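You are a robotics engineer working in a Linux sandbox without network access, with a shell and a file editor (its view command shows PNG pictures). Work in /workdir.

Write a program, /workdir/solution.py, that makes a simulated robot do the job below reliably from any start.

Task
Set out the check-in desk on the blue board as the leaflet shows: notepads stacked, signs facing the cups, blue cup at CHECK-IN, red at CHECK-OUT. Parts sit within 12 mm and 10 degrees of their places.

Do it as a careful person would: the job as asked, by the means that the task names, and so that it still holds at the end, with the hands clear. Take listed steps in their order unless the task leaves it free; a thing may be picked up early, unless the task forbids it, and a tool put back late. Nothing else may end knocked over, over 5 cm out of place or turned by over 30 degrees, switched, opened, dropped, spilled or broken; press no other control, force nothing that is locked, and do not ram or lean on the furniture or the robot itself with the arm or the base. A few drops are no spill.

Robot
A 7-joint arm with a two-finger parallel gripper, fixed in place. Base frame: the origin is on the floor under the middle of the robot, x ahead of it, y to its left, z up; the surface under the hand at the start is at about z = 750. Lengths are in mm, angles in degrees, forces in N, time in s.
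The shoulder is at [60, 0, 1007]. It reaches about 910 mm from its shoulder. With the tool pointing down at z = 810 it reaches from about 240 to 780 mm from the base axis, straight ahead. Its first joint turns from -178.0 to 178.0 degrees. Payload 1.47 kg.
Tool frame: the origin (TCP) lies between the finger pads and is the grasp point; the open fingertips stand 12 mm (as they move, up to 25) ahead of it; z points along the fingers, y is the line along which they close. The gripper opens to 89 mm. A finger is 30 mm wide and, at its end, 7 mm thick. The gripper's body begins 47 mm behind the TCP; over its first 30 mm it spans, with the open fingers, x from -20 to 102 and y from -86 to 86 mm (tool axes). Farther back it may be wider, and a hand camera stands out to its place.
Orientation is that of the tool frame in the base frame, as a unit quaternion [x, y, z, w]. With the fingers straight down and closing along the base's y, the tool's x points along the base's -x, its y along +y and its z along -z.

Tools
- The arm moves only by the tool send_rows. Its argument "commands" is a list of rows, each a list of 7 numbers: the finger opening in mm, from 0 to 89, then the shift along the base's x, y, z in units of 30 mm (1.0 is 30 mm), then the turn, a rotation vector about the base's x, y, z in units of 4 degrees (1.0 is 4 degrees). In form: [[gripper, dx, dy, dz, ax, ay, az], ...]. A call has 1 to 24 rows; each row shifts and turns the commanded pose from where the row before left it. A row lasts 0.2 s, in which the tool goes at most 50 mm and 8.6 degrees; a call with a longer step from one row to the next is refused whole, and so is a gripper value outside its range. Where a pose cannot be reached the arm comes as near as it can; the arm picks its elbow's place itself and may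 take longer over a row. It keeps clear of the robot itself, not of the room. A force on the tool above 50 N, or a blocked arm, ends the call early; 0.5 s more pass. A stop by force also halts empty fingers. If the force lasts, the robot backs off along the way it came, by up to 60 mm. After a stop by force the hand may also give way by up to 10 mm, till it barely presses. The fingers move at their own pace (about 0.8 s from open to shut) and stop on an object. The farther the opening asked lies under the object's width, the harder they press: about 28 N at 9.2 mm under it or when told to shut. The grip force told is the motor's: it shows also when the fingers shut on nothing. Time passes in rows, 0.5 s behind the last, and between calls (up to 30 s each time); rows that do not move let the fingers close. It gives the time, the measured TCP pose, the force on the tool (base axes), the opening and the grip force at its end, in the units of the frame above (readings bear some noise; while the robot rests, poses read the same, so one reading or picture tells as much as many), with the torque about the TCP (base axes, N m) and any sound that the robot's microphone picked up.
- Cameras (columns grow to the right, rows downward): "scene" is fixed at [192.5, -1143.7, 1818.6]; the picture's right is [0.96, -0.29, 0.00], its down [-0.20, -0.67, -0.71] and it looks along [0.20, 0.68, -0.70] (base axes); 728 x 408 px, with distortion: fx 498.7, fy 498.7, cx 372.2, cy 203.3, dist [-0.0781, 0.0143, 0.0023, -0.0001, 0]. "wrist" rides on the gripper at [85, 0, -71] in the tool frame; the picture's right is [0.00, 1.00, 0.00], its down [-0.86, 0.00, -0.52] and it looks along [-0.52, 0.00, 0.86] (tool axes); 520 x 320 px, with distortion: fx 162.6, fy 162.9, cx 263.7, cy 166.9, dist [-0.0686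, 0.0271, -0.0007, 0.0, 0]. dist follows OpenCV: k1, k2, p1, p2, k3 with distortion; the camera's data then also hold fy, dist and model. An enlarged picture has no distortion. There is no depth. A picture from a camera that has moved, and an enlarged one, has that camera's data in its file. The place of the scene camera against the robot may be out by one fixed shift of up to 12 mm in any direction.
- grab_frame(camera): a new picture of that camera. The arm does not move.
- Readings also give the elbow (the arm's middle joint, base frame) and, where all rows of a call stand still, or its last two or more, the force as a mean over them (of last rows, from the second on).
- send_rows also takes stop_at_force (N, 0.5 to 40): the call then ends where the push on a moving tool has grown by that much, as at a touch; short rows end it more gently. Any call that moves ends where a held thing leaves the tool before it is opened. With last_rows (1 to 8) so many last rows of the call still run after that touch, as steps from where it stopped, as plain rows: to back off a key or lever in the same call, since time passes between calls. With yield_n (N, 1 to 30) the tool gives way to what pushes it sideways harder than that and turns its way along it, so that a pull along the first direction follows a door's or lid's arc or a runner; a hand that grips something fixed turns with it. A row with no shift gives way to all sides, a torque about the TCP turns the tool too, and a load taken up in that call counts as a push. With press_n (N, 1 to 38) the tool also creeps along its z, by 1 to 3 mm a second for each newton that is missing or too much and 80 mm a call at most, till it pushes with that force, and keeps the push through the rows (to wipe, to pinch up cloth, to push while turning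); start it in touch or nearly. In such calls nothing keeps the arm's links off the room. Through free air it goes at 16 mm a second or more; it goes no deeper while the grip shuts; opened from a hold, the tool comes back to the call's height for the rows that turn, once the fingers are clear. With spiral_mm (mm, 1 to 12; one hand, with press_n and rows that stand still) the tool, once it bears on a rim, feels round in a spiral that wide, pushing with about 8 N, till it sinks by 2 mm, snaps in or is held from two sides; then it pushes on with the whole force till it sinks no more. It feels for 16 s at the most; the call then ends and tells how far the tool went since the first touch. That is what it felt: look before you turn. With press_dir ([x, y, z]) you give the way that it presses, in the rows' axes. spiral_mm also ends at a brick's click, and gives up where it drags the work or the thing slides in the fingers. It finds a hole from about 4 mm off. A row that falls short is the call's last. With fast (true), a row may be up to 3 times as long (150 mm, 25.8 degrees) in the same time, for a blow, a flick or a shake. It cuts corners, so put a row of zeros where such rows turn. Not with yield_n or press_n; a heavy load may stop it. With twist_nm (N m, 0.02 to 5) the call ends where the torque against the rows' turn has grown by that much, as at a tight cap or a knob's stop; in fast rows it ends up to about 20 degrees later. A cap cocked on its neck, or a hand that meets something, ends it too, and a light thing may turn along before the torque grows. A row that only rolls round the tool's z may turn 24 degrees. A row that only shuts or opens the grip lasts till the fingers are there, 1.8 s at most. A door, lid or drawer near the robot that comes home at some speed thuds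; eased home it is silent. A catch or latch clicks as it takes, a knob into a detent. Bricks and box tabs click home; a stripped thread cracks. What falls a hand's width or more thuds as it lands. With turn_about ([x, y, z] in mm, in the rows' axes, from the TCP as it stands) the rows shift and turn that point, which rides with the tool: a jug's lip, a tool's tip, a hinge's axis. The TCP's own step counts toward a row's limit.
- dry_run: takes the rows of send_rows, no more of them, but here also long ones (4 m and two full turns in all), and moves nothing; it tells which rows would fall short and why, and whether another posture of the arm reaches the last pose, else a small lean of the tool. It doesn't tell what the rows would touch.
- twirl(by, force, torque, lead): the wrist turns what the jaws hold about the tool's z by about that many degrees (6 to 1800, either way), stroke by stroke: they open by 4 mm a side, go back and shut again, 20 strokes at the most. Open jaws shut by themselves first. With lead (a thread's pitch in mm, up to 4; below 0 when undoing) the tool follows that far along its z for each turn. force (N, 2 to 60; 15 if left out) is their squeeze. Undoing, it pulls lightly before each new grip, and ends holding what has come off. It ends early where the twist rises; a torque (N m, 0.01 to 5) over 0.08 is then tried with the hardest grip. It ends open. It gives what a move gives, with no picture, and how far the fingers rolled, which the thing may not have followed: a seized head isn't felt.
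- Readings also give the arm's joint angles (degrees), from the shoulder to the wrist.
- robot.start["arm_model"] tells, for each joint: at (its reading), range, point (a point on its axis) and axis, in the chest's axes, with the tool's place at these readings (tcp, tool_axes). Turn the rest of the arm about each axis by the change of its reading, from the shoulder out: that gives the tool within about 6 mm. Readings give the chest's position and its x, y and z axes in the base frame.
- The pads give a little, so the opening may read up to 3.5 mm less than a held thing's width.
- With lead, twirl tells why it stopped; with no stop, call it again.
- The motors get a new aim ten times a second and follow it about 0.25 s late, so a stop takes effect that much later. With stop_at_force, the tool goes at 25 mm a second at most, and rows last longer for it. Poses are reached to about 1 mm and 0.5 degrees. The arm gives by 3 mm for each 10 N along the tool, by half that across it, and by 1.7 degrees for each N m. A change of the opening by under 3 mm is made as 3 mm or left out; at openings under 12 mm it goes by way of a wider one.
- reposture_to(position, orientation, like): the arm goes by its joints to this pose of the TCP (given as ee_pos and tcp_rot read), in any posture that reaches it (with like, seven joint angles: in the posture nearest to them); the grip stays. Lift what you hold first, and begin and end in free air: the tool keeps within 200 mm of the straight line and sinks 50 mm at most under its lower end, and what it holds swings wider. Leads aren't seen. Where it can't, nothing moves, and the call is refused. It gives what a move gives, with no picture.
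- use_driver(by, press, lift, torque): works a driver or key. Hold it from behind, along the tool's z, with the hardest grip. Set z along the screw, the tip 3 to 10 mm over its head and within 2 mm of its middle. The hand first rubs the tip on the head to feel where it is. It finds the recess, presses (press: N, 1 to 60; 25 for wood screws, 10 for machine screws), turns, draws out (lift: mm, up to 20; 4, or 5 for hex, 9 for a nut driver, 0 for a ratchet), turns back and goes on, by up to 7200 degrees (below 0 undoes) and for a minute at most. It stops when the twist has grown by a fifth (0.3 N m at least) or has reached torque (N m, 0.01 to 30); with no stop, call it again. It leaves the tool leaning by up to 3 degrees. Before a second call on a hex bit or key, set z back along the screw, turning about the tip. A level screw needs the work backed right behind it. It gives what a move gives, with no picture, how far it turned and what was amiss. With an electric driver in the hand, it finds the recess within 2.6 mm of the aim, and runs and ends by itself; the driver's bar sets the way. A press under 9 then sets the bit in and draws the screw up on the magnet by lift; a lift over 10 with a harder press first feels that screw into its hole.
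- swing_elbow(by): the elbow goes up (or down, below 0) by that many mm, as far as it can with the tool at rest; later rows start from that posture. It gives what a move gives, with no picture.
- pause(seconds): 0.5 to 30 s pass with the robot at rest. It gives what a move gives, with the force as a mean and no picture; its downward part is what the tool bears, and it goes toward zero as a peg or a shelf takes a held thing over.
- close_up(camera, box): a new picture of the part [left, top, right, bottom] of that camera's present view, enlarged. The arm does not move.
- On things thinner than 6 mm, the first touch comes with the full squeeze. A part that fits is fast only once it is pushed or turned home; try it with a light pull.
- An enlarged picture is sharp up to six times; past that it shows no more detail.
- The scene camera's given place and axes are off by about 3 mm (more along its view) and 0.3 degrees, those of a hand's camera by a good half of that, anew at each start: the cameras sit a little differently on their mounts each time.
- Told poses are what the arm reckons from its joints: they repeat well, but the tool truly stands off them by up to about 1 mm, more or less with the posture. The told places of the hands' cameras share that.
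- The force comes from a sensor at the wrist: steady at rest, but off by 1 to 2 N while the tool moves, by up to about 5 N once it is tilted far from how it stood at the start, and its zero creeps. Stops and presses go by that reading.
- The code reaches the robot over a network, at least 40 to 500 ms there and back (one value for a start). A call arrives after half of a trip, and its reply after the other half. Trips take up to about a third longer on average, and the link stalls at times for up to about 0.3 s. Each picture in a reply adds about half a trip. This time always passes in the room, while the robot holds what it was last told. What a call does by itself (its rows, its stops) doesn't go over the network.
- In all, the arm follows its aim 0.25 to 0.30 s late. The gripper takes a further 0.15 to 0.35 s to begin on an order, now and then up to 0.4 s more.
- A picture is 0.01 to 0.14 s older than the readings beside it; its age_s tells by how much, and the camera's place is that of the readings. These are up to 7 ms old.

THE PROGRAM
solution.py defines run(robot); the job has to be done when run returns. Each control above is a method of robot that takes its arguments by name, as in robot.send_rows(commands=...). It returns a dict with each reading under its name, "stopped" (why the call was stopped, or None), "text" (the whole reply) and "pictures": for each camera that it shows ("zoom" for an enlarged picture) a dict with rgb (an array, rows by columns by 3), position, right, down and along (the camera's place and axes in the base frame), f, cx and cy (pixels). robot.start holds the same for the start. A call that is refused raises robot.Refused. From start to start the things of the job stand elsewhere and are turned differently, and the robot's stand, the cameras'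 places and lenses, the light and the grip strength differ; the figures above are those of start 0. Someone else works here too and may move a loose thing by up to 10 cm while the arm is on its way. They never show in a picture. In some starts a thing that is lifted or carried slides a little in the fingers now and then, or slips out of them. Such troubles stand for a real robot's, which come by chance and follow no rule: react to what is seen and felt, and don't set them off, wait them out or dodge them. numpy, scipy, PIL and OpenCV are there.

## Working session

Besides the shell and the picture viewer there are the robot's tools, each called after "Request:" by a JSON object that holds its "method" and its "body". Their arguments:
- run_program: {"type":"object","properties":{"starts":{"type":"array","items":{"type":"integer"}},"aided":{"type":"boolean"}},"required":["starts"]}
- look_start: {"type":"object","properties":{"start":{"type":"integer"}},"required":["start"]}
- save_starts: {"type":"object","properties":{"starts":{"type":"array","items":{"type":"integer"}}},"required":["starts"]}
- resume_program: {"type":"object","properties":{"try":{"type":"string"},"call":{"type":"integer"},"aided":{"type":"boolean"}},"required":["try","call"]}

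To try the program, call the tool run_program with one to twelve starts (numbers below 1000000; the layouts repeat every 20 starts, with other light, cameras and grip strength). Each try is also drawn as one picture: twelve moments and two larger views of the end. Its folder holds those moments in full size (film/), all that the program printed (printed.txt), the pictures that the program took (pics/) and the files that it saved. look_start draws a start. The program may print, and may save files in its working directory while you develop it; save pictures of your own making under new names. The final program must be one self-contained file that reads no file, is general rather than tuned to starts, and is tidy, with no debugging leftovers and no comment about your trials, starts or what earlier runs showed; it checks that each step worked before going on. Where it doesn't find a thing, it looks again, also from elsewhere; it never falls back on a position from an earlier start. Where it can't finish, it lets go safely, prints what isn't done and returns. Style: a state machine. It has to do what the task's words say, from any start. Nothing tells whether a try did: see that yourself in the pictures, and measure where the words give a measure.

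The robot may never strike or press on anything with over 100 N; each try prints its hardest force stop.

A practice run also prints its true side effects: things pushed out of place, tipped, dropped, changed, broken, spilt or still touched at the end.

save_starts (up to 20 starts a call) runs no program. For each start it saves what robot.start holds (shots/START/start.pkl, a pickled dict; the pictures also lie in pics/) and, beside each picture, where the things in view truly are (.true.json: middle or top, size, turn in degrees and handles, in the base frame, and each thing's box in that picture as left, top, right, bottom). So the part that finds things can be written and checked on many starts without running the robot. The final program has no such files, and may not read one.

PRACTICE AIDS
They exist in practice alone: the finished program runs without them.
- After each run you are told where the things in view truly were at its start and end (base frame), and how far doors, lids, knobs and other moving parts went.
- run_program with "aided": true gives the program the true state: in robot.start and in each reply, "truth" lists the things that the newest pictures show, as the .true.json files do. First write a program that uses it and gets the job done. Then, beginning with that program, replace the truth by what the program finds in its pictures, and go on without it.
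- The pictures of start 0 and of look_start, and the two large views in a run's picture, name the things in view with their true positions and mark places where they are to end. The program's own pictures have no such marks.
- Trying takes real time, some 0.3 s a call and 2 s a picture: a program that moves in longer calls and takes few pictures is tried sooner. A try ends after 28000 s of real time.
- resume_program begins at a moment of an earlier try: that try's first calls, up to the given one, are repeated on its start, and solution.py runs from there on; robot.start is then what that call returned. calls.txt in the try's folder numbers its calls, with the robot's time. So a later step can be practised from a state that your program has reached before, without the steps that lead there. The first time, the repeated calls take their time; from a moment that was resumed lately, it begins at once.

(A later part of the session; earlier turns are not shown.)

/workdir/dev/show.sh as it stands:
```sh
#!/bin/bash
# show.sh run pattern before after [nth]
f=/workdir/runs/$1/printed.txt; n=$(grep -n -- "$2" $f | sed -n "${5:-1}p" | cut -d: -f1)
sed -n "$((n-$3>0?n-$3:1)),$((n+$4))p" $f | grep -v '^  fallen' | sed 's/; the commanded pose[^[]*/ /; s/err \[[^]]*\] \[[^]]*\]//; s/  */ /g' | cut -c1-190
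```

```bash
cd /workdir && dev/show.sh 020_start117 'DROPPED blue' 12 150 | grep -v 'repo\|STATE CHOOSE\|^ at\|STATE RECOVER\|STATE SEARCH' | cut -c1-170; echo ----;  dev/show.sh 020_start118 'DROPPED CHECK-OUT holder' 0 260 | grep 'DROPPED\|OUT holder\|^take\|^app\|plan\|grip' | grep -v STATE | cut -c1-170 | head -50 
```

```text
 grip 84 -> 83.5 0.0 F [0.1 0.3 0.5] [-0.05, 0.05, 0.02] [364.1, -226.3, 1020.1]
 confirm blue cup [709.6 81. 751.2] 0.66 0.9 1.63 [1.1 0. ] APPROACH ERR [1.6 1. 1.2 0. ]
STATE TAKE blue cup 776.2
 confirm blue cup [709.9 81.1 751.3] 0.73 0.9 1.08 [0.3 0. ] TAKE ERR [1.9 1.1 1.3 0. ]
 grip 62 -> 62.1 2.4 F [ 0.1 -0.3 1.7] [-0.02, 0.04, 0.02] [710.1, 80.8, 834.7]
STATE CARRY blue cup 786.8
DROPPED blue cup [648.5, 21.3, 903.1] {"('blu', [669.0, 42.0, 790.0], 0, [750.0, 830.0])", "('red', [670.0, 42.0, 798.0], 0, [758.0, 838.0])"}
stopped: let go on purpose [648.5, 21.3, 903.1] [0.4 0.7 0.5]
carry: let go on purpose
 grip 84 -> 83.5 0.1 F [0.5 0.4 0.7] [-0.06, 0.11, 0.02] [648.5, 21.3, 903.2]
 found? pen pot 1 (([561.4, 100. , 756. ]), (57.3), (0.53), 1.0, (5.0), 0, True) ERR [0.4 1. 0. 0. ]
 found? upper notepad 1 (([543.7, -96.7, 786.6]), (0.0), (0.6), 0.97, (4.1), 1, True) ERR [1.7 1.3 0.6 0. ]
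 found? blue cup 1 (([658.7, 25.7, 750. ]), (0.8), (0.1), 0.32, (4.2), 0, True) ERR [-10.3 -16.3 0. 0. ]
 found? red cup 1 (([636.7, 27.1, 758.3]), (0.8), (0.08), 0.06, (4.1), 0, False) ERR [-33.3 -14.9 0.3 0. ]
 found? blue cup 3 (([670.3, 43.3, 750.7]), (-0.0), (0.6), 0.81, (4.2), 0, True) ERR [1.3 1.3 0.7 0. ]
STATE APPROACH blue cup 825.2
 plan 72 360 (2.8, 0.0, 84, [0.0, -0.0, -1.0], [0.0, 0.0, 83.0], [5.0, 31.0, -1.0, 86.0, 1.0, 63.0, 4.0], [306.0, 53.0, 760.0])
 grip 84 -> 83.5 0.0 F [-0.1 0.5 0.5] [-0.08, 0.03, 0.02] [613.8, 19.9, 1019.8]
 confirm blue cup [670.9 42.9 751.1] 0.68 0.79 1.56 [0.8 0. ] APPROACH ERR [1.9 0.9 1.1 0. ]
STATE TAKE blue cup 832.9
 confirm blue cup [670.8 43. 751. ] 0.74 0.81 1.05 [0.2 0. ] TAKE ERR [1.8 1. 1. 0. ]
 grip 62 -> 65.3 0.2 F [0.5 0.4 0.7] [-0.07, 0.12, 0.02] [670.7, 42.8, 833.7]
take: the fingers did not get the blue cup
 grip 84 -> 84.5 0.1 F [0.4 0.3 0.6] [-0.05, 0.09, 0.02] [670.7, 42.7, 833.9]
 found? pen pot 1 (([561.5, 99.9, 755.8]), (57.3), (0.51), 1.0, (4.9), 0, True) ERR [ 0.5 0.9 -0.2 0. ]
 found? blue cup 1 (([670.6, 43.5, 750.8]), (-0.0), (0.61), 0.8, (4.2), 0, True) ERR [0.6 1.5 0.8 0. ]
STATE APPROACH blue cup 876.7
 plan 72 360 (3.6, 0.0, 84, [0.0, -0.0, -1.0], [-0.0, 0.0, 83.0], [4.0, 31.0, -0.0, 86.0, 0.0, 63.0, -41.0], [306.0, 53.0, 760.0])
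 grip 84 -> 84.5 0.2 F [0.1 0.2 0.1] [-0.05, 0.05, 0.02] [635.1, 40.8, 1020.1]
 confirm blue cup [671.2 43.5 751.2] 0.71 0.8 1.55 [0.7 0. ] APPROACH ERR [1.2 1.5 1.2 0. ]
STATE TAKE blue cup 883.6
 confirm blue cup [671.3 43.6 750.8] 0.72 0.7 1.05 [0.4 0. ] TAKE ERR [1.3 1.6 0.8 0. ]
 grip 62 -> 62.7 1.3 F [0.1 0.7 0.3] [-0.11, 0.05, 0.03] [671.3, 43.4, 833.7]
STATE CARRY blue cup 897.0
stopped: stopped in row 2: the held thing left the tool [671.1, 43.5, 840.3] [0.2 0.3 0.2]
carry: stopped in row 2: the held thing left the tool 
stopped: stopped in row 2: the held thing left the tool [670.9, 43.4, 855.4] [0.2 0.4 1.2]
stopped: stopped in row 10: the held thing left the tool [671.6, 43.5, 849.8] [-0.1 0.4 1.8]
 grip 84 -> 84.5 0.0 F [0.5 0.3 0.6] [-0.04, 0.1, 0.02] [671.7, 43.5, 850.1]
 found? pen pot 1 (([561.4, 100. , 755.8]), (57.3), (0.51), 1.0, (4.9), 0, True) ERR [ 0.4 1. -0.2 0. ]
 found? blue cup 1 (([671.3, 43.7, 750.8]), (-0.0), (0.61), 0.79, (4.2), 0, True) ERR [0.3 0.7 0.8 0. ]
STATE APPROACH blue cup 934.5
 plan 72 360 (3.9, 0.0, 84, [-0.0, -0.0, -1.0], [0.0, 0.0, 83.0], [5.0, 31.0, -2.0, 86.0, 1.0, 63.0, 48.0], [306.0, 53.0, 760.0])
 grip 84 -> 84.5 0.1 F [0.4 0.5 0.6] [-0.08, 0.1, 0.02] [635.8, 41.0, 1019.9]
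 confirm blue cup [671.9 43.3 751. ] 0.61 0.8 1.77 [0.7 0. ] APPROACH ERR [0.9 0.3 1. 0. ]
STATE TAKE blue cup 941.4
 confirm blue cup [672. 43.2 751.2] 0.66 0.84 1.22 [0.2 0. ] TAKE ERR [1. 0.2 1.2 0. ]
 grip 62 -> 62.1 2.3 F [-0.2 0.1 1.9] [-0.05, 0.02, 0.02] [672.3, 42.4, 834.7]
STATE CARRY blue cup 956.0
STATE SET_DOWN blue cup 966.4
stopped: stopped in row 9: the held thing left the tool [305.9, 53.0, 842.4] [-0.2 -0.1 2.5]
 grip 84 -> 83.5 0.1 F [0.2 0.2 0.2] [-0.04, 0.07, 0.03] [305.8, 53.0, 842.4]
STATE VERIFY blue cup 976.2
 confirm blue cup [306.2 53.7 760.8] 0.71 0.74 1.25 [1.3 0. ] VERIFY ERR [ 1.2 -0.3 0.8 0. ]
STATE APPROACH red cup 976.2
 plan 24 120 (1.9, 0.0, 80, [0.0, -0.0, -1.0], [0.0, 0.0, 93.0], [11.0, -43.0, 1.0, 163.0, 1.0, 60.0, 4.0], [307.0, -248.0, 760.0])
 grip 80 -> 79.7 0.1 F [0.2 0.5 0.3] [-0.08, 0.07, 0.01] [306.2, 52.7, 907.6]
 confirm red cup [306.3 53.9 769.3] 0.74 0.73 1.17 [0.2 0. ] APPROACH ERR [ 1.3 -0.1 1.3 0. ]
STATE TAKE red cup 982.8
 confirm red cup [306.4 54. 769.2] 0.72 0.74 0.98 [0.2 0. ] TAKE ERR [1.4 0. 1.2 0. ]
 grip 62 -> 61.4 1.4 F [0. 0. 0.9] [-0.01, 0.03, 0.02] [306.8, 54.0, 862.5]
STATE CARRY red cup 992.5
carry: the red cup did not come along
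stopped: stopped in row 21: the held thing left the tool [306.9, 54.4, 860.7] [0.1 0.9 2.4]
 grip 80 -> 79.7 0.0 F [0.1 0.4 0.6] [-0.06, 0.06, 0.02] [306.7, 54.4, 860.7]
----
DROPPED CHECK-OUT holder [564.3, -39.9, 849.1] {"('cup', [606.0, -42.0, 810.0], 4, [792.0, 827.0])"}
 grip 76 -> 76.0 0.2 F [ 1. 0.6 -0.2] [-0.08, 0.15, -0.01] [564.3, -39.9, 849.2]
 found? CHECK-OUT holder 1 (([578.3, -48.4, 792. ]), (1.0), (0.11), 0.2, (5.0), 0, True) ERR [-27.7 -6.4 0. 0. ] tilt 4
 found? CHECK-OUT holder 3 (([593.4, -58. , 817.1]), (-162.9), (0.4), 0.73, (4.8), 100, True) ERR [-12.6 -16. 25.1 0. ] tilt 4
 found? CHECK-OUT holder 1 (([553.8, -35.1, 792. ]), (1.0), (0.1), 0.08, (12.4), 0, True) ERR [-52.2 6.9 0. 0. ] tilt 4
 found? CHECK-OUT holder 3 (([589.5, -43.5, 815.2]), (175.8), (0.39), 0.73, (13.1), 110, True) ERR [-16.5 -1.5 23.2 0. ] tilt 4
 found? CHECK-OUT holder 1 (([553.6, -38.6, 792. ]), (1.0), (0.1), 0.07, (16.7), 0, True) ERR [-52.4 3.4 0. 0. ] tilt 4
 found? CHECK-OUT holder 3 (([605.9, -40.7, 795.4]), (-7.1), (0.44), 0.62, (18.1), 10, True) ERR [-0.1 1.3 3.4 0. ] tilt 4
 found? CHECK-OUT holder 1 (([578.5, -47.3, 792. ]), (1.0), (0.12), 0.19, (5.0), 0, True) ERR [-27.5 -5.3 0. 0. ] tilt 4
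 found? CHECK-OUT holder 3 (([604.5, -41.7, 795.3]), (83.2), (0.48), 0.54, (5.0), 3, True) ERR [-1.5 0.3 3.3 0. ] tilt 4
 found? CHECK-OUT holder 1 (([553.3, -36.8, 792.1]), (1.0), (0.1), 0.08, (12.5), 0, True) ERR [-52.7 5.2 0.1 0. ] tilt 4
 found? CHECK-OUT holder 3 (([604. , -41.7, 793.7]), (-160.9), (0.45), 0.61, (13.1), 0, True) ERR [-2. 0.3 1.7 0. ] tilt 4
 found? CHECK-OUT holder 1 (([553.2, -37.1, 792.1]), (1.0), (0.11), 0.06, (16.5), 0, True) ERR [-52.8 4.9 0.1 0. ] tilt 4
 found? CHECK-OUT holder 3 (([603.9, -41.7, 793.8]), (-171.1), (0.45), 0.63, (18.1), 0, True) ERR [-2.1 0.3 1.8 0. ] tilt 4
 plan 52 260 (7.3, 1.5, 84, [0.2, 0.05, -0.98], [-1.0, -0.0, 83.0], [17.0, 41.0, -1.0, 73.0, 1.0, 54.0, 0.0], [305.0, 151.0, 760.0])
 grip 84 -> 84.0 0.1 F [ 0.1 0.7 -0.7] [-0.11, 0.01, 0.0] [320.7, -70.2, 1060.2]
 grip 62 -> 62.8 2.5 F [0.6 0.3 0.9] [-0.08, 0.05, -0.02] [735.5, 188.7, 833.7]
 grip 84 -> 83.6 0.2 F [ 0.5 0.6 -0.9] [-0.05, 0.05, 0.01] [305.1, 150.4, 841.6]
 plan 71 340 (8.3, 1.5, 62, [0.15, -0.15, -0.98], [-2.0, 2.0, 74.0], [-10.0, 37.0, -2.0, 78.0, -7.0, 55.0, 37.0], [304.0, -0.0, 756.0])
 grip 62 -> 61.5 0.0 F [ 0.5 0.6 -1.3] [-0.05, 0.05, 0.01] [305.0, 149.5, 907.4]
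 grip 30 -> 41.2 26.4 F [0.4 1. 0. ] [-0.16, 0.02, -0.03] [719.9, -157.5, 823.8]
 grip 62 -> 61.5 0.3 F [-0.4 0.8 -0.6] [-0.14, -0.07, 0.01] [303.8, 2.6, 830.0]
 found? CHECK-OUT holder 1 (([553.3, -36.7, 791.9]), (1.0), (0.1), 0.09, (7.6), 0, True) ERR [-52.7 5.3 -0.1 0. ] tilt 4
 found? CHECK-OUT holder 3 (([594.6, -46.5, 808.4]), (-19.6), (0.37), 0.84, (8.1), 36, True) ERR [-11.4 -4.5 16.4 0. ] tilt 4
 plan 146 1275 (7.0, 1.5, 76, [0.15, 0.15, -0.98], [-2.0, -2.0, 33.0], [3.0, 45.0, -1.0, 63.0, -10.0, 92.0, -27.0], [304.0, -150.0, 756.0])
 grip 76 -> 75.6 0.1 F [-0.2 0.7 -1.1] [-0.1, -0.04, -0.01] [323.1, 121.8, 1009.6]
 confirm CHECK-OUT holder [598.7 -41.8 807.9] 0.31 0.64 2.0 [6.3 1.8] APPROACH ERR [-7.3 0.2 15.9 0. ] tilt 4
approach: the CHECK-OUT holder has moved
```

```bash
cd /workdir && ls && wc -l src/*.py && cat build.sh && cat src/a_core.py
```

```text
__pycache__
build.sh
dev
old
pics
runs
shots
solution.py
src
start0
  373 src/a_core.py
  322 src/b_plan.py
  162 src/c_see.py
  232 src/d_view.py
  199 src/e_find.py
  237 src/f_desk.py
  369 src/g_job.py
 1894 total
#!/bin/bash
# ./build.sh dev [extra files]  -> solution.py with harness;  ./build.sh final -> stripped
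cd /workdir
if [ "$1" = dev ]; then shift; cat src/[a-g]_*.py dev/harness.py "$@" > solution.py
else cat src/[a-g]_*.py | grep -v '^ *DBG(' > solution.py; fi
python3 -m py_compile solution.py && wc -l solution.py
"""Sets out the check-in desk on the blue board, in the order of the leaflet."""
import itertools
from dataclasses import dataclass, replace
from enum import Enum
from functools import cache, cached_property

import cv2
import numpy as np
from scipy.spatial import ConvexHull
from scipy.spatial.transform import Rotation

# --------------------------------------------------------------------------
# Frames (4 x 4 matrices; mm and degrees)
# --------------------------------------------------------------------------


def shift(x=0.0, y=0.0, z=0.0):
    T = np.eye(4)
    T[:3, 3] = x, y, z
    return T


def turn(axis, angle):
    T = np.eye(4)
    T[:3, :3] = Rotation.from_euler(axis, angle, degrees=True).as_matrix()
    return T


def flat(x, y, z, yaw):
    return shift(x, y, z) @ turn("z", yaw)


def apply(T, points):
    return np.asarray(points, float) @ T[:3, :3].T + T[:3, 3]


def inverse(T):
    return np.linalg.inv(T)


def wrap(angle):
    return (angle + 180.0) % 360.0 - 180.0


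def yaw_of(T):
    return np.degrees(np.arctan2(T[1, 0], T[0, 0]))


def tilt_of(T):
    return np.degrees(np.arccos(np.clip(T[2, 2], -1, 1)))


def difference(A, B):
    """The shift and the rotation vector that lead from frame A to frame B."""
    return B[:3, 3] - A[:3, 3], Rotation.from_matrix(B[:3, :3] @ A[:3, :3].T).as_rotvec(degrees=True)


def blend(A, B, t):
    move, spin = difference(A, B)
    T = shift(*(A[:3, 3] + t * move))
    T[:3, :3] = Rotation.from_rotvec(t * spin, degrees=True).as_matrix() @ A[:3, :3]
    return T


def line(A, B, step=20.0, swing=5.0):
    """Frames from A (left out) to B, no farther apart than the given step and swing."""
    move, spin = difference(A, B)
    n = max(1, int(np.ceil(max(np.linalg.norm(move) / step, np.linalg.norm(spin) / swing))))
    return [blend(A, B, (i + 1) / n) for i in range(n)]


def leaning(heading, lean, roll=0.0):
    """The tool pointing down, its tip swung towards `heading` by `lean`, the camera on that side."""
    return turn("z", heading) @ turn("y", -lean) @ turn("x", 180) @ turn("z", roll)


# --------------------------------------------------------------------------
# Shapes of the parts, and their places as the leaflet shows them
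# --------------------------------------------------------------------------

TABLE = 750.0
BOARD_THICKNESS = 6.0
RAIL_HEIGHT = 24.0
RACK_BACK = 185.5
PAD_DEPTH, PAD_WIDTH, PAD_THICKNESS = 177.0, 210.0, 5.6
PAD_REST, SIGN_REST = 40.0, 20.0
SIGN_DEPTH, SIGN_WIDTH, SIGN_FACE, SIGN_LEAN = 67.0, 206.0, 55.5, 34.0
SIGN_SAG = 2.0   # a sign that hangs by its face lands this much nearer
HOLDER_FLOOR, NESTING = 4.0, 8.3


def box(x0, x1, y0, y1, z0, z1):
    return "box", np.array([x0 + x1, y0 + y1, z0 + z1]) / 2, np.array([x1 - x0, y1 - y0, z1 - z0]) / 2


def drum(radius, z0, z1):
    return "drum", np.array([0, 0, z0 + z1]) / 2, np.array([radius, radius, (z1 - z0) / 2])


# A part's frame lies in the middle of its foot, with x pointing away from the robot once it is placed.
SOLIDS = {
    "pot": [drum(46, 0, 100)],
    "eraser": [box(-70, 70, -26, 26, 0, 38)],
    "notepad": [box(-89, 89, -105, 105, 0, 6)],
    "sign": [box(-34, 34, -103, 103, 0, 2), box(-34, -14, -103, 103, 0, 28), box(-18, 0, -103, 103, 0, 47)],
    "holder": [drum(30, 0, 31)],
    "cup": [drum(29, 0, 40), drum(34, 40, 80)],
    "gel": [drum(21, 0, 80), drum(13, 80, 104)],
    "notepad rest": [box(-60, 60, -68, 68, -PAD_REST, 0)],
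    "sign rest": [box(-40, 40, -68, 68, -SIGN_REST, 0)],
    "rack": [box(24, RACK_BACK, 52, 68, 0, RAIL_HEIGHT), box(24, RACK_BACK, -68, -52, 0, RAIL_HEIGHT),
             box(RACK_BACK, RACK_BACK + 10, -105, 105, 0, 40)],
    "board": [box(-200, 200, -270, 270, -200, 0)],
    "table": [box(-2000, 2000, -2000, 2000, -500, 0)],
    "robot": [(shape, middle + offset, half) for offset, (shape, middle, half) in (
        ((60, 0, 0), drum(66, 700, 1067)), ((-105, 178, 0), drum(30, 700, 1600)),
        ((0, 0, 0), box(-140, 160, -125, 235, 600, 742)))],
    "screen": [box(0, 200, -270, 270, -50, 300)],
}
MAST = np.array([(-105, 178, 740), (-105, 178, 1600)])
ROBOT = [("robot", np.eye(4))]
GROUND = ("table", "board")
ROUND = ("pot", "holder", "cup", "gel")
PAD_PLACE = RACK_BACK - PAD_DEPTH / 2
OVERHANG = {"lower notepad": 16, "upper notepad": 32}   # how far short of its place each is set down

# Name, kind and place in the board's frame, in the order of the leaflet's steps.
LEAFLET = [
    ("pen pot", "pot", (115, 200, 0)),
    ("eraser", "eraser", (115, -200, 0)),
    ("lower notepad", "notepad", (PAD_PLACE, 0, RAIL_HEIGHT)),
    ("upper notepad", "notepad", (PAD_PLACE, 0, RAIL_HEIGHT + PAD_THICKNESS)),
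    ("CHECK-IN sign", "sign", (-50, 150, 0)),
    ("CHECK-OUT sign", "sign", (-50, -150, 0)),
    ("CHECK-IN holder", "holder", (-140, 150, 0)),
    ("CHECK-OUT holder", "holder", (-140, -150, 0)),
    ("blue cup", "cup", (-140, 150, HOLDER_FLOOR)),
    ("red cup", "cup", (-140, -150, HOLDER_FLOOR)),
    ("hand gel", "gel", (-140, 0, 0)),
]


def distance(obstacles, points):
    """Distance from each point to the nearest of the obstacles, given as (kind, frame)."""
    nearest = np.full(points.shape[:-1], np.inf)
    for kind, T in obstacles:
        local = (points - T[:3, 3]) @ T[:3, :3]
        for shape, middle, half in SOLIDS[kind]:
            d = np.abs(local - middle)
            if shape == "drum":
                d = np.stack([np.hypot(d[..., 0], d[..., 1]), d[..., 2]], -1) - half[1:]
            else:
                d = d - half
            nearest = np.minimum(nearest, np.linalg.norm(np.maximum(d, 0), axis=-1) + np.minimum(d.max(-1), 0))
    return nearest


def hull_points(kind):
    """Points on the outside of a part, as rows of x, y, z and a radius of zero."""
    points = []
    for shape, middle, half in SOLIDS[kind]:
        if shape == "drum":
            angles = np.radians(np.arange(0, 360, 30))
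            unit = [(np.cos(a), np.sin(a), z) for a in angles for z in (-1, 0, 1)] + [(0, 0, -1)]
        else:
            unit = list(itertools.product(*(np.linspace(-1, 1, 2 + int(h / 13)) for h in half)))
        points.append(middle + half * np.array(unit))
    return np.pad(np.vstack(points), ((0, 0), (0, 1)))


# --------------------------------------------------------------------------
# Model of the hand and the arm
# --------------------------------------------------------------------------

CAMERA_IN_TOOL = np.array([85.0, 0.0, -71.0])
WRIST_IN_TOOL = np.array([0.0, 0.0, -247.0])
FINGER_WIDTH = 30.0


def fingertip(opening):
    """How far the fingertips stand ahead of the TCP."""
    return float(np.interp(opening, [0, 25, 50, 70, 89], [24, 24, 22, 18.5, 12]))


def hand_points(opening):
    """Spheres (x, y, z, radius in the tool frame) that outline the hand."""
    tip, half = fingertip(opening), opening / 2
    knuckle_y = np.interp(opening, [4, 25, 50, 89], [54, 63, 73, 86])
    knuckle_z = np.interp(opening, [4, 25, 50, 89], [-39, -42, -52, -70])
    side = [(x, half + y, tip - z, 0) for x in (-15, 0, 15) for y in (0, 7) for z in (0, 20, 40)]
    side += [(x, half + 14, tip - z, 0) for x in (-8, 8) for z in (9, 28)]
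    side += [(0, half + 12, tip - 47, 10), (0, half + 26, tip - 60, 9),
             (0, knuckle_y - 5, knuckle_z - 5, 7), (0, knuckle_y - 9, knuckle_z - 18, 8)]
    side += [(x * hx, y, z, 8) for z, hx in ((-55, 16), (-80, 20), (-110, 25), (-145, 29))
             for x in (-1, 0, 1) for y in (15, 42)]
    side += [(-55, 17, z, 0) for z in (-82, -120)]
    side = np.array(side, float)
    rest = [(91, 0, -84, 23), (60, 0, -110, 10), (0, 0, -180, 48), (0, 0, -220, 46), (0, 0, -260, 50)]
    return np.vstack([side, side * [1, -1, 1, 1], rest])


def clearance(obstacles, frames, spheres):
    """The least gap between the obstacles and the spheres, for each of the frames that carry them."""
    frames = np.reshape(frames, (-1, 4, 4))
    points = spheres[:, :3] @ frames[:, :3, :3].transpose(0, 2, 1) + frames[:, None, :3, 3]
    return (distance(obstacles, points) - spheres[:, 3]).min(1)


class Kinematics:
    """Forward and inverse kinematics for many postures at once."""

    def __init__(self, start):
        model = start["arm_model"]
        chest = shift(*start["chest position"])
        chest[:3, :3] = np.array(start["chest axes"], float).T
        self.zero = np.array(model["at"], float)
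        self.low, self.high = np.array(model["range"], float).T
        self.points = apply(chest, model["point"])
        axes = np.array(model["axis"], float) @ chest[:3, :3].T
        self.axes = axes / np.linalg.norm(axes, axis=1, keepdims=True)
        self.tool = shift(*apply(chest, model["tcp"]))
        self.tool[:3, :3] = Rotation.from_matrix(chest[:3, :3] @ np.array(model["tool_axes"], float).T).as_matrix()
        self.shoulder = self.points[1]

    def forward(self, q):
        """Tool frames, and a point and the axis of each joint."""
        R, t = np.tile(np.eye(3), (len(q), 1, 1)), np.zeros((len(q), 3))
        points, axes = [], []
        for i in range(7):
            points.append(R @ self.points[i] + t)
            axes.append(R @ self.axes[i])
            R = R @ Rotation.from_rotvec(np.outer(q[:, i] - self.zero[i], self.axes[i]), degrees=True).as_matrix()
            t = points[-1] - R @ self.points[i]
        T = np.tile(np.eye(4), (len(q), 1, 1))
        T[:, :3, :3], T[:, :3, 3] = R, t
        return T @ self.tool, np.stack(points, 1), np.stack(axes, 1)

    def solve(self, goal, q, rounds=40):
        """Postures near q that reach the goal, with the elbow kept up; and by how much they miss it."""
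        q = np.array(q, float)
        for i in range(rounds + 1):
            T, points, axes = self.forward(q)
            spin = Rotation.from_matrix(goal[:3, :3] @ T[:, :3, :3].transpose(0, 2, 1)).as_rotvec()
            error = np.hstack([goal[:3, 3] - T[:, :3, 3], 200 * spin])
            if i == rounds:
                return q, np.linalg.norm(error, axis=1)
            J = np.concatenate([np.cross(axes, T[:, None, :3, 3] - points), 200 * axes], 2).transpose(0, 2, 1)
            J_inv = J.transpose(0, 2, 1) @ np.linalg.inv(J @ J.transpose(0, 2, 1) + 50 * np.eye(6))
            wish = 0.3 * (np.clip(self.low + 20 - q, 0, None) - np.clip(q - self.high + 20, 0, None))
            wish[:, 2] -= 0.15 * q[:, 2]
            wish = wish[..., None] * (i < rounds - 2)
            step = (np.degrees(J_inv @ error[..., None]) + wish - J_inv @ J @ wish)[..., 0]
            step *= 20 / np.maximum(np.abs(step).max(1, keepdims=True), 20)
            q = np.clip(q + step, self.low + 2, self.high - 2)

    def bearing(self, point):
        return np.degrees(np.arctan2(point[1] - self.shoulder[1], point[0] - self.shoulder[0]))

    def postures(self, goal):
        """The distinct elbow-up postures that reach the goal."""
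        heading = self.bearing(apply(goal, WRIST_IN_TOOL))
        seeds = [(heading, 10, 0, 110, q5, q6, q7)
                 for q5, q6 in ((0, 60), (0, -40), (90, 70), (-90, 70), (70, -60), (-70, -60)) for q7 in (-100, 0, 100)]
        q, miss = self.solve(goal, seeds)
        found = []
        for posture in q[(miss < 1) & (np.abs(q[:, 2]) < 60)]:
            if all(np.abs(posture - other).max() > 25 for other in found):
                found.append(posture)
        return np.reshape(found, (-1, 7))

    def follow(self, frames, q):
        """Postures along a path (step, posture, joint) from each first posture, and the strain of each."""
        track, strain = [], np.zeros(len(q))
        for T in frames:
            reached, miss = self.solve(T, q, 5)
            margin = np.minimum(reached - self.low, self.high - reached)
            strain = np.maximum(strain, 10 * miss + np.clip(np.abs(reached - q).max(1) - 12, 0, None)
                                + np.clip([25, 20, 25, 8, 25, 15, 30] - margin, 0, None).sum(1)
                                + 0.5 * np.abs(reached[:, 3] - reached[:, 3].clip(45, 164)))
            q = reached
            track.append(q)
        return np.array(track), strain

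    def forearm_clearance(self, obstacles, q):
        _, points, axes = self.forward(q)
        spheres = [points[:, 4] - axes[:, 4] * back for back in (0, 70, 140, 210)]
        return (distance(obstacles, np.stack(spheres, 1)) - [60, 48, 48, 52]).min(1)

    def elbow_clearance(self, q):
        return (distance(ROBOT, self.forward(q)[1][:, 2:4]) - [30, 58]).min(1)


# --------------------------------------------------------------------------
# Moving the arm
# --------------------------------------------------------------------------


class Trouble(Exception):
    """A step did not go as planned."""


class Arm:
    def __init__(self, robot):
        self.robot = robot
        self.model = Kinematics(robot.start)
        self.reading = robot.start
        self.opening = float(robot.start["width"])

    @property
    def pose(self):
        T = shift(*self.reading["ee_pos"])
        T[:3, :3] = Rotation.from_quat(self.reading["tcp_rot"]).as_matrix()
        return T

    @property
    def joints(self):
        return np.array(self.reading["joint angles"], float)

    @property
    def width(self):
        return self.reading["width"]

    @property
    def force(self):
        return np.array(self.reading["contact_force"], float)

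    def rows(self, frames):
        rows, last = [], self.pose
        for goal in frames:
            for T in line(last, goal, 45, 8):
                move, spin = difference(last, T)
                rows.append([self.opening, *(move / 30).tolist(), *(spin / 4).tolist()])
                last = T
        return rows

    def follow(self, frames, **guard):
        """Runs through the frames, one a row. Tells why it was stopped, or None."""
        rows = self.rows(frames) + [[self.opening] + [0.0] * 6]
        for i in range(0, len(rows), 24):
            self.reading = self.robot.send_rows(commands=rows[i:i + 24], **guard)
            if self.reading["stopped"]:
                DBG("stopped:", self.reading["stopped"], self.reading["ee_pos"], self.force)
                return self.reading["stopped"]
        DBG("  at", np.round(frames[-1][:3, 3], 1), "err", *np.round(difference(frames[-1], self.pose), 1), "F", self.force, "w", self.width, "q", self.joints.round().astype(int))
        return None

    def move(self, goal, step=25.0, swing=5.0, **guard):
        return self.follow(line(self.pose, goal, step, swing), **guard)

    def misses(self, goal, by=4.0):
        move, spin = difference(self.pose, goal)
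        return np.linalg.norm(move) > by or np.linalg.norm(spin) > by / 2

    def grip(self, opening):
        """Asks for an opening, and waits till the fingers stand still."""
        self.opening = float(opening)
        self.reading = self.robot.send_rows(commands=[[self.opening] + [0.0] * 6] * 3)
        for _ in range(4):
            before = self.width
            self.rest()
            if abs(self.width - before) < 2:
                break
        DBG("  grip", opening, "->", self.width, self.reading["gripper_force"], "F", self.force, self.reading["wrist_torque"], self.reading["ee_pos"])

    def rest(self, seconds=0.5):
        self.reading = self.robot.pause(seconds=seconds)

    def reposture(self, goal, q):
        self.reading = self.robot.reposture_to(
            position=goal[:3, 3].tolist(), orientation=Rotation.from_matrix(goal[:3, :3]).as_quat().tolist(),
            like=np.round(q, 1).tolist())
        DBG("  repo", np.round(goal[:3, 3], 1), "err", *np.round(difference(goal, self.pose), 1), "want", np.round(q).astype(int), "q", self.joints.round().astype(int), self.reading["stopped"])
        return self.reading["stopped"]
```

```bash
cd /workdir && cat src/b_plan.py
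```

```text
# --------------------------------------------------------------------------
# Grasps and paths
# --------------------------------------------------------------------------


EVERY_WAY = range(0, 360, 15)
LYING = 86   # the tilt of a slightly tapered part on its side


@dataclass
class Grasp:
    """One way to take and set down a part. Frames are the tool's, relative to the part at rest."""
    way_in: list          # the hovering place, the place round the part, and any move before the jaws shut
    hold: np.ndarray      # relative to the part while it is carried
    landing: np.ndarray   # where the part touches down
    way_out: list         # after the jaws have opened
    opening: float        # on the way in
    squeeze: float        # the opening asked while the part is held
    release: float        # on the way out
    width: tuple          # the range that the opening reads while the part is held
    cost: float = 0.0


def plain_grasp(hold, rise, opening, squeeze, width, cost):
    """The hand comes and goes straight over the part; a steep one comes along its fingers, as the part may be lying."""
    above = shift(0, 0, rise) @ hold
    hover = hold @ shift(0, 0, -rise) if hold[2, 2] > -0.75 else above
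    return Grasp([hover, hold], hold, hold, [above], opening, squeeze, opening, width, cost)


def wall_grasps(leans, radius, height, depth, taper, opening, width):
    """Pinches of a round wall, one finger inside, the tips `depth` below the rim."""
    grasps = []
    for heading, side, (lean, roll) in itertools.product(EVERY_WAY, (1, -1), leans):
        hold = (turn("z", heading) @ shift(0, side * radius, height) @ turn("x", -side * taper)
                @ shift(0, 0, -depth / 2) @ leaning(0, lean, roll) @ shift(0, 0, depth / 2 - fingertip(0)))
        grasps.append(plain_grasp(hold, depth + 45, opening, 0, width, lean / 8))
    return grasps


def outer_grasps(leans, height, bite, size, opening, squeeze, rise, headings=EVERY_WAY, along=(0,)):
    """Grips across a part that bear at `height`, with the tips `bite` beyond that."""
    return [plain_grasp(turn("z", heading) @ shift(x, 0, height) @ leaning(0, lean, roll) @ shift(0, 0, bite - fingertip(size)),
                        rise, opening, squeeze, (size - 9, size + 5), lean / 8 + abs(x) / 10)
            for heading, (lean, roll), x in itertools.product(headings, leans, along)]


def tipping_grasps():
    """Grips for an eraser on its side. It is set on an edge, tilted so far that it drops onto its felt."""
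    grasps = []
    for side, heading, lean in itertools.product((1, -1), (0, 180), (0, 15, 30)):
        hold = shift(0, side * 19, 19) @ turn("x", -side * 90) @ leaning(heading, lean) @ shift(0, 0, 8 - fingertip(38))
        landing = shift(0, -side * 26) @ turn("x", side * 40) @ shift(0, side * 26) @ hold
        grasps.append(Grasp([hold @ shift(0, 0, -60), hold], hold, landing, [landing @ shift(0, 0, -50)],
                            58, 26, 48, (28, 43), 10 + lean / 8))
    return grasps


def sign_grasps():
    """Pinches of the sign's face; the card is never squeezed edge to edge.

    Where the arm cannot reach along the face's slope, the closing jaws tip the sign onto its front edge."""
    grasps = []
    for tip, along, slant, side in itertools.product((0, 17, 34), range(-75, 76, 25), (0, 15, 30, 45, 55), (1, -1)):
        on_face = shift(0, along, SIGN_FACE - 12) @ leaning(90 * side, slant) @ shift(0, 0, 8 - fingertip(0))
        face, tipped = (shift(-SIGN_DEPTH / 2) @ turn("y", SIGN_LEAN - t) for t in (0, tip))
        hold, entry = face @ on_face, tipped @ on_face
        landing = shift(SIGN_SAG) @ hold
        opening = 22 + 1.8 * SIGN_FACE * np.sin(np.radians(tip))
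        grasps.append(Grasp([shift(*tipped[:3, 2] * 65) @ entry, entry], hold, landing, [shift(*face[:3, 2] * 65) @ landing],
                            opening, 0, 20, (0.25, 4), abs(along) / 20 + slant / 15 + tip / 6))
    return grasps


def notepad_grasps(overhang):
    """Pinches of the notepad's near edge, which is set down `overhang` short of its place.

    The hand is too deep to lie level over the desk. It comes in pitched down and lifts the edge on its
    lower finger till pad and jaws are parallel; it sets the far edge down first and rolls out the same way."""
    grasps = []
    for lift, pitch, skew, roll in itertools.product((12, 19), (12, 20), (0, -15, 15, -28, 28, -38, 38), (90, -90)):
        def jaws(angle, under):
            """The tool, pitched by the angle, with the edge that far under its middle plane."""
            bite = 24 - 0.15 * abs(skew)
            return turn("y", angle) @ shift(0, 0, under) @ leaning(skew, 90, roll) @ shift(0, 0, bite - fingertip(0))

        def tilted(pivot, angle):
            return shift(pivot - PAD_DEPTH / 2) @ turn("y", angle) @ shift(-pivot)

        edge = shift(-PAD_DEPTH / 2)
        entry = edge @ jaws(25, 10)
        lifted = tilted(PAD_DEPTH / 2 + 60, lift) @ jaws(0, PAD_THICKNESS / 2)
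        down = shift(-overhang, 0, -1) @ edge @ jaws(34, 13)
        grasps.append(Grasp([shift(-50, 0, 25) @ entry, entry, lifted], edge @ jaws(0, PAD_THICKNESS / 2),
                            shift(-overhang) @ tilted(PAD_DEPTH, pitch) @ jaws(0, PAD_THICKNESS / 2),
                            [down, shift(-38, 0, 12) @ down], 28, 0, 26, (1.5, 9),
                            (lift - 12) / 2 + (pitch - 12) / 6 + skew ** 2 / 200))
    return grasps


def grasps_for(name, kind, fallen):
    def leans(*angles):
        return list(itertools.product(angles, (0, 180) if fallen else (0,)))

    steep = leans(45, 60, 75, 90) if fallen else []
    from_below = leans(90, 105, 120, 135, 155) if fallen else []
    if kind == "pot":
        return wall_grasps(leans(0, 12, 24, 34), 44, 100, 30, 3.5, 26, (0.25, 10)) + wall_grasps(steep[:2], 44, 100, 22, 3.5, 22, (0.25, 12))
    if kind == "eraser":
        along = (0, -10, 10, -28, 28, -45, 45)
        cramped = outer_grasps(leans(0, 12, 24), 31, 4, 52, 62, 40, 60, (0, 180), along)
        return (outer_grasps(leans(0, 12, 24), 22, 10, 52, 72, 40, 70, (0, 180), along)
                + [replace(grasp, cost=grasp.cost + 12) for grasp in cramped] + tipping_grasps() * fallen)
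    if kind == "notepad":
        return notepad_grasps(OVERHANG[name])
    if kind == "sign":
        return sign_grasps()
    if kind == "holder":
        return (outer_grasps(leans(0, 12, 24, 34) + steep, 22, 9, 60, 76, 50, 60)
                + outer_grasps(from_below, 9, 7, 57, 72, 46, 60))
    if kind == "gel":
        return outer_grasps(leans(0, 12, 24, 34), 62, 10, 42, 62, 30, 85) + outer_grasps(steep, 58, 6, 42, 62, 30, 70)
    if name == "red cup" and not fallen:
        return outer_grasps(leans(0), 78.5, 4.5, 68, 80, 62, 45)
    return (outer_grasps(leans(0, 12, 24), 80, 16, 68, 84, 62, 65) + outer_grasps(steep, 58, 8, 63, 84, 56, 70)
            + outer_grasps(from_below, 22, 8, 53, 72, 47, 60))


def load_points(kind, grasp):
    """The hand with the part in it."""
    part = hull_points(kind)
    part[:, :3] = apply(inverse(grasp.hold), part[:, :3])
    return np.vstack([hand_points(grasp.width[1]), part])


def through(frames, step=20.0, swing=5.0):
    return frames[:1] + [T for A, B in zip(frames, frames[1:]) for T in line(A, B, step, swing)]


@dataclass
class Plan:
    grasp: Grasp
    goal: np.ndarray      # the part's frame when it is set down; a round part may be turned as suits the arm
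    posture: np.ndarray   # at the hovering place
    cost: float


class Planner:
    def __init__(self, model):
        self.model = model

    def arc(self, A, B, bulge):
        """The tool's level way from A to over B, with the wrist going round the robot's column."""
        wrists = [apply(T, WRIST_IN_TOOL)[:2] - self.model.shoulder[:2] for T in (A, B)]
        radius = [np.hypot(*wrist) for wrist in wrists]
        bearing = [np.arctan2(wrist[1], wrist[0]) for wrist in wrists]
        aside = (B - A)[1::-1, 3] * (1, -1) / (np.linalg.norm((B - A)[:2, 3]) + 50)
        span = max(np.linalg.norm((B - A)[:2, 3]), np.hypot((bearing[1] - bearing[0]) * max(radius), radius[1] - radius[0]))
        n = int(max(np.hypot(span, 2.5 * bulge) / 22, np.linalg.norm(difference(A, B)[1]) / 4, abs(bearing[1] - bearing[0]) * 15, 3))
        spin, frames = wrap(2 * np.degrees(np.arctan2(*Rotation.from_matrix(B[:3, :3] @ A[:3, :3].T).as_quat()[2:]))), []
        for t in np.linspace(0, 1, n + 1):
            t = 0.5 * t + 0.5 * t * t * (3 - 2 * t)
            T = turn("z", t * spin) @ blend(A, turn("z", -spin) @ B, t)
            angle, r = np.interp(t, (0, 1), bearing), np.interp(t, (0, 1), radius)
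            wrist = self.model.shoulder[:2] + r * np.array([np.cos(angle), np.sin(angle)]) + bulge * np.sin(np.pi * t) * aside
            T[:3, 3] = *(wrist - (T[:3, :3] @ WRIST_IN_TOOL)[:2]), min(A[2, 3], B[2, 3])
            frames.append(T)
        return np.array(frames)

    @staticmethod
    def rises(frames, spheres, obstacles, gap):
        """By how much each frame has to be raised for the spheres to clear the obstacles."""
        rises, raised = np.full(len(frames), 256.0), frames.copy()
        for step in (128, 64, 32, 16, 8, 4):
            raised[:, 2, 3] = frames[:, 2, 3] + rises - step
            rises -= step * (clearance(obstacles, raised, spheres) > gap)
        return rises

    def carry(self, A, B, spheres, obstacles, bulge=0, gap=22.0):
        """A way from A to over B that is no higher than the obstacles call for, or None."""
        frames = self.arc(A, B, bulge)
        rises = self.rises(frames, spheres, obstacles, gap)
        if rises.max() == 256:
            return None
        rises[[0, -1]] = np.maximum(rises[[0, -1]], [A[2, 3], B[2, 3]] - frames[0, 2, 3])
        apart = np.abs(np.arange(len(frames))[:, None] - np.arange(len(frames)))
        frames[:, 2, 3] += (rises - 14 * np.clip(apart - 1, 0, None)).max(1)
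        return line(A, frames[0], 15)[:-1] + list(frames)

    def lowest_carry(self, A, q, B, kind, grasp, obstacles):
        """Of the ways that the arm can follow from the posture q, the one that keeps the part lowest and nearest to the board."""
        spheres, board = load_points(kind, grasp), [o for o in obstacles if o[0] == "board"]
        ways = []
        for bulge in (0, -70, 70, -140, 140, -210, 210):
            way = self.carry(A, B, spheres, obstacles, bulge)
            if way is not None and (not bulge or clearance(ROBOT, way, spheres).min() > 25):
                part = (np.array(way) @ inverse(grasp.hold))[:, :3, 3]
                exposure = (part[:, 2] - TABLE + 0.5 * (distance(board, part * (1, 1, 0) + (0, 0, TABLE - 90)) + 60).clip(0)).mean()
                strain = self.strain(way + line(way[-1], B), np.array([q]), obstacles)[0]
                if strain < 100:
                    ways.append((exposure * (0.5 + len(way) / 50) + 2 * strain, way))
        return min(ways, key=lambda way: way[0])[1] if ways else None

    def strain(self, frames, q, obstacles):
        """How hard it is for the arm to follow the frames, from each of the first postures."""
        track, strain = self.model.follow(frames, q)
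        forearm, elbow = (gaps.reshape(track.shape[:2]).min(0) for gaps in (
            self.model.forearm_clearance(obstacles + ROBOT, track.reshape(-1, 7)), self.model.elbow_clearance(track.reshape(-1, 7))))
        return (strain + np.clip(25 - forearm, 0, None) + 100 * (forearm < 3) + np.clip(10 - elbow, 0, None) / 4
                + np.abs(track[..., [4, 6]]).max(0).sum(1) / 100)

    def best_posture(self, frames, obstacles):
        """The first posture from which the arm follows the frames most easily, and its strain."""
        q = self.model.postures(frames[0])
        if not len(q):
            return None, np.inf
        strain = self.strain(frames, q, obstacles)
        return q[strain.argmin()], strain.min()

    def end_cost(self, part, frames, openings, obstacles):
        """For each grasp, how cramped and how awkward the hand is in its frames at one end of the way."""
        tools = part @ np.array(frames)
        things = ROBOT + [o for o in obstacles if o[0] not in GROUND and np.linalg.norm((o[1] - part)[:2, 3]) < 500]
        gap, height = np.zeros((2, len(tools)))
        for opening in set(openings):
            some = np.array(openings) == opening
            gap[some], height[some] = (clearance(these, tools[some], hand_points(opening)).reshape(-1, tools.shape[1]).min(1)
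                                       for these in (things, [o for o in obstacles if o[0] in GROUND]))
        tools = tools[:, -1]
        wrists = tools[:, :3, 3] + tools[:, :3, :3] @ WRIST_IN_TOOL - self.model.shoulder
        reach = np.linalg.norm(wrists, axis=1)
        camera_side = (tools[:, :2, 0] * wrists[:, :2]).sum(1) / np.linalg.norm(wrists[:, :2], axis=1)
        return (np.clip(20 - gap, 0, None) ** 2 / 20 + np.clip(reach - 640, 0, None) / 10 + 1 - camera_side
                + 100 * ((gap < 1) | (height < 1) | (reach > 725)))

    def goals(self, part, target):
        """The frames in which the part may end at the target, each with a cost."""
        if part.kind not in ROUND:
            return [(target, 0)]
        if part.fallen:
            return [(target @ turn("z", spin), 0) for spin in range(0, 360, 30)]
        swung = self.model.bearing(target[:3, 3]) - self.model.bearing(part.frame[:3, 3]) + yaw_of(part.frame) - yaw_of(target)
        return [(target @ turn("z", swung + extra), abs(extra) / 60) for extra in (0, -30, 30, -60, 60)]

    def plan(self, desk, part, targets):
        """The grasp and the posture that best suit both ends of the way to one of the targets, or None."""
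        source, on_the_way = part.frame, desk.obstacles(desk.moving_with(part))
        grasps = grasps_for(part.name, part.kind, part.fallen)
        if any(tilt_of(target) > 45 for target in targets):
            grasps = [replace(g, way_out=g.way_in[:1]) for g in grasps]
        first = self.end_cost(source, [g.way_in[:2] for g in grasps], [g.opening for g in grasps], desk.around(part, source))
        first += [g.cost + sum(max(0, 8 - np.linalg.norm(difference(tool, source @ g.hold)[1]) / 5) for tool in part.failures())
                  for g in grasps]
        grasps, first = [g for g, cost in zip(grasps, first) if cost < 100], first[first < 100]
        options = []
        for target in targets if grasps else ():
            at_target = desk.around(part, target)
            for goal, extra in self.goals(part, target):
                last = self.end_cost(goal, [[g.way_out[0], g.landing] for g in grasps], [g.release for g in grasps], at_target)
                options += [(cost, g, goal) for cost, g in zip(first + last + extra, grasps) if cost < 100]
        best = None
        for count, (cost, g, goal) in enumerate(sorted(options, key=lambda option: option[0])[:150]):
            if best and (cost + 3 > best.cost or count >= 40):
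                break
            way = self.carry(source @ g.way_in[-1], goal @ g.landing, load_points(part.kind, g), on_the_way)
            if way is not None:
                frames = (through([source @ T for T in g.way_in]) + way[:-1]
                          + through([way[-1]] + [goal @ T for T in [g.landing] + g.way_out]))
                posture, strain = self.best_posture(frames, on_the_way)
                if strain < 100 and (best is None or cost + strain < best.cost):
                    best = Plan(g, goal, posture, cost + strain)
        DBG("  plan", len(grasps), len(options), best and (round(float(best.cost), 1), round(best.grasp.cost, 1), best.grasp.opening, np.round(best.grasp.hold[:3, 2], 2).tolist(), np.round(best.grasp.hold[:3, 3]).tolist(), best.posture.round().tolist(), best.goal[:3, 3].round().tolist()))
        return best

    def next_move(self, desk, part):
        """A plan that takes the part to its place; else stands it up in the open; else lays it down in the open."""
        choices = [[desk.target(part)]] if desk.is_ready_for(part) else []
        if part.fallen or not choices:
            choices.append(desk.spare_spots(part))
        if part.fallen and part.kind in ROUND:
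            attitudes = [(heading, LYING) for heading in (180, 90, -90, 0)] + [(0, 180)] * int(tilt_of(part.frame) > 135)
            choices += [[spot @ resting(desk.look(part), turn("z", self.model.bearing(spot[:3, 3]) + heading) @ turn("y", tilt))]
                        for heading, tilt in attitudes for spot in choices[-1][:2]]
        return next(filter(None, (self.plan(desk, part, targets) for targets in choices)), None)

    def swing_is_free(self, q0, q1, spheres, obstacles):
        """Whether the arm stays clear when its joints go evenly from one posture to the other."""
        q = np.linspace(q0, q1, int(np.abs(q1 - q0).max() / 3) + 2)
        tools, steps = self.model.forward(q)[0], np.arange(len(q))
        to_things, to_robot = (np.minimum(clearance(things, tools, spheres), self.model.forearm_clearance(things, q))
                               for things in (obstacles, ROBOT))
        for gaps, margin in ((to_things, 45), (to_robot, 15), (self.model.elbow_clearance(q), 8)):
            needed = np.minimum(margin, np.minimum(gaps[0] - 3 + 1.5 * steps, gaps[-1] - 3 + 1.5 * steps[::-1]))
            if (gaps < needed).any():
                return False
        return True

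    def route(self, start, q0, goal, q1, spheres, obstacles):
        """How far to rise before and to sink after a swing, and the postures that the swing goes through."""
        rises = (0, 50, 100, 160, 220)
        ends = []
        for T, q in ((start, q0), (goal, q1)):
            raised = [(0, q)]
            for rise in rises[1:]:
                (q,), (miss,) = self.model.solve(shift(0, 0, rise) @ T, [q], 12)
                if miss > 2 or self.model.forearm_clearance(ROBOT, q[None])[0] < 5:
                    break
                raised.append((rise, q))
            ends.append(raised)
        pairs = sorted(itertools.product(*ends), key=lambda pair: pair[0][0] + pair[1][0])
        for share in (None, 0.5, 0.0, 1.0):
            for (up, first), (down, last) in pairs:
                postures = [first, last]
                if share is not None:
                    between = first + share * (last - first)
                    bearing = np.clip(self.model.bearing(blend(start, goal, share)[:3, 3]), -70, 70)
                    postures.insert(1, np.array([bearing, -10, 0, 110, between[4] / 2, 60, between[6]]))
                if all(self.swing_is_free(a, b, spheres, obstacles) for a, b in zip(postures, postures[1:])):
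                    return up, postures[1:], down
        return None
```

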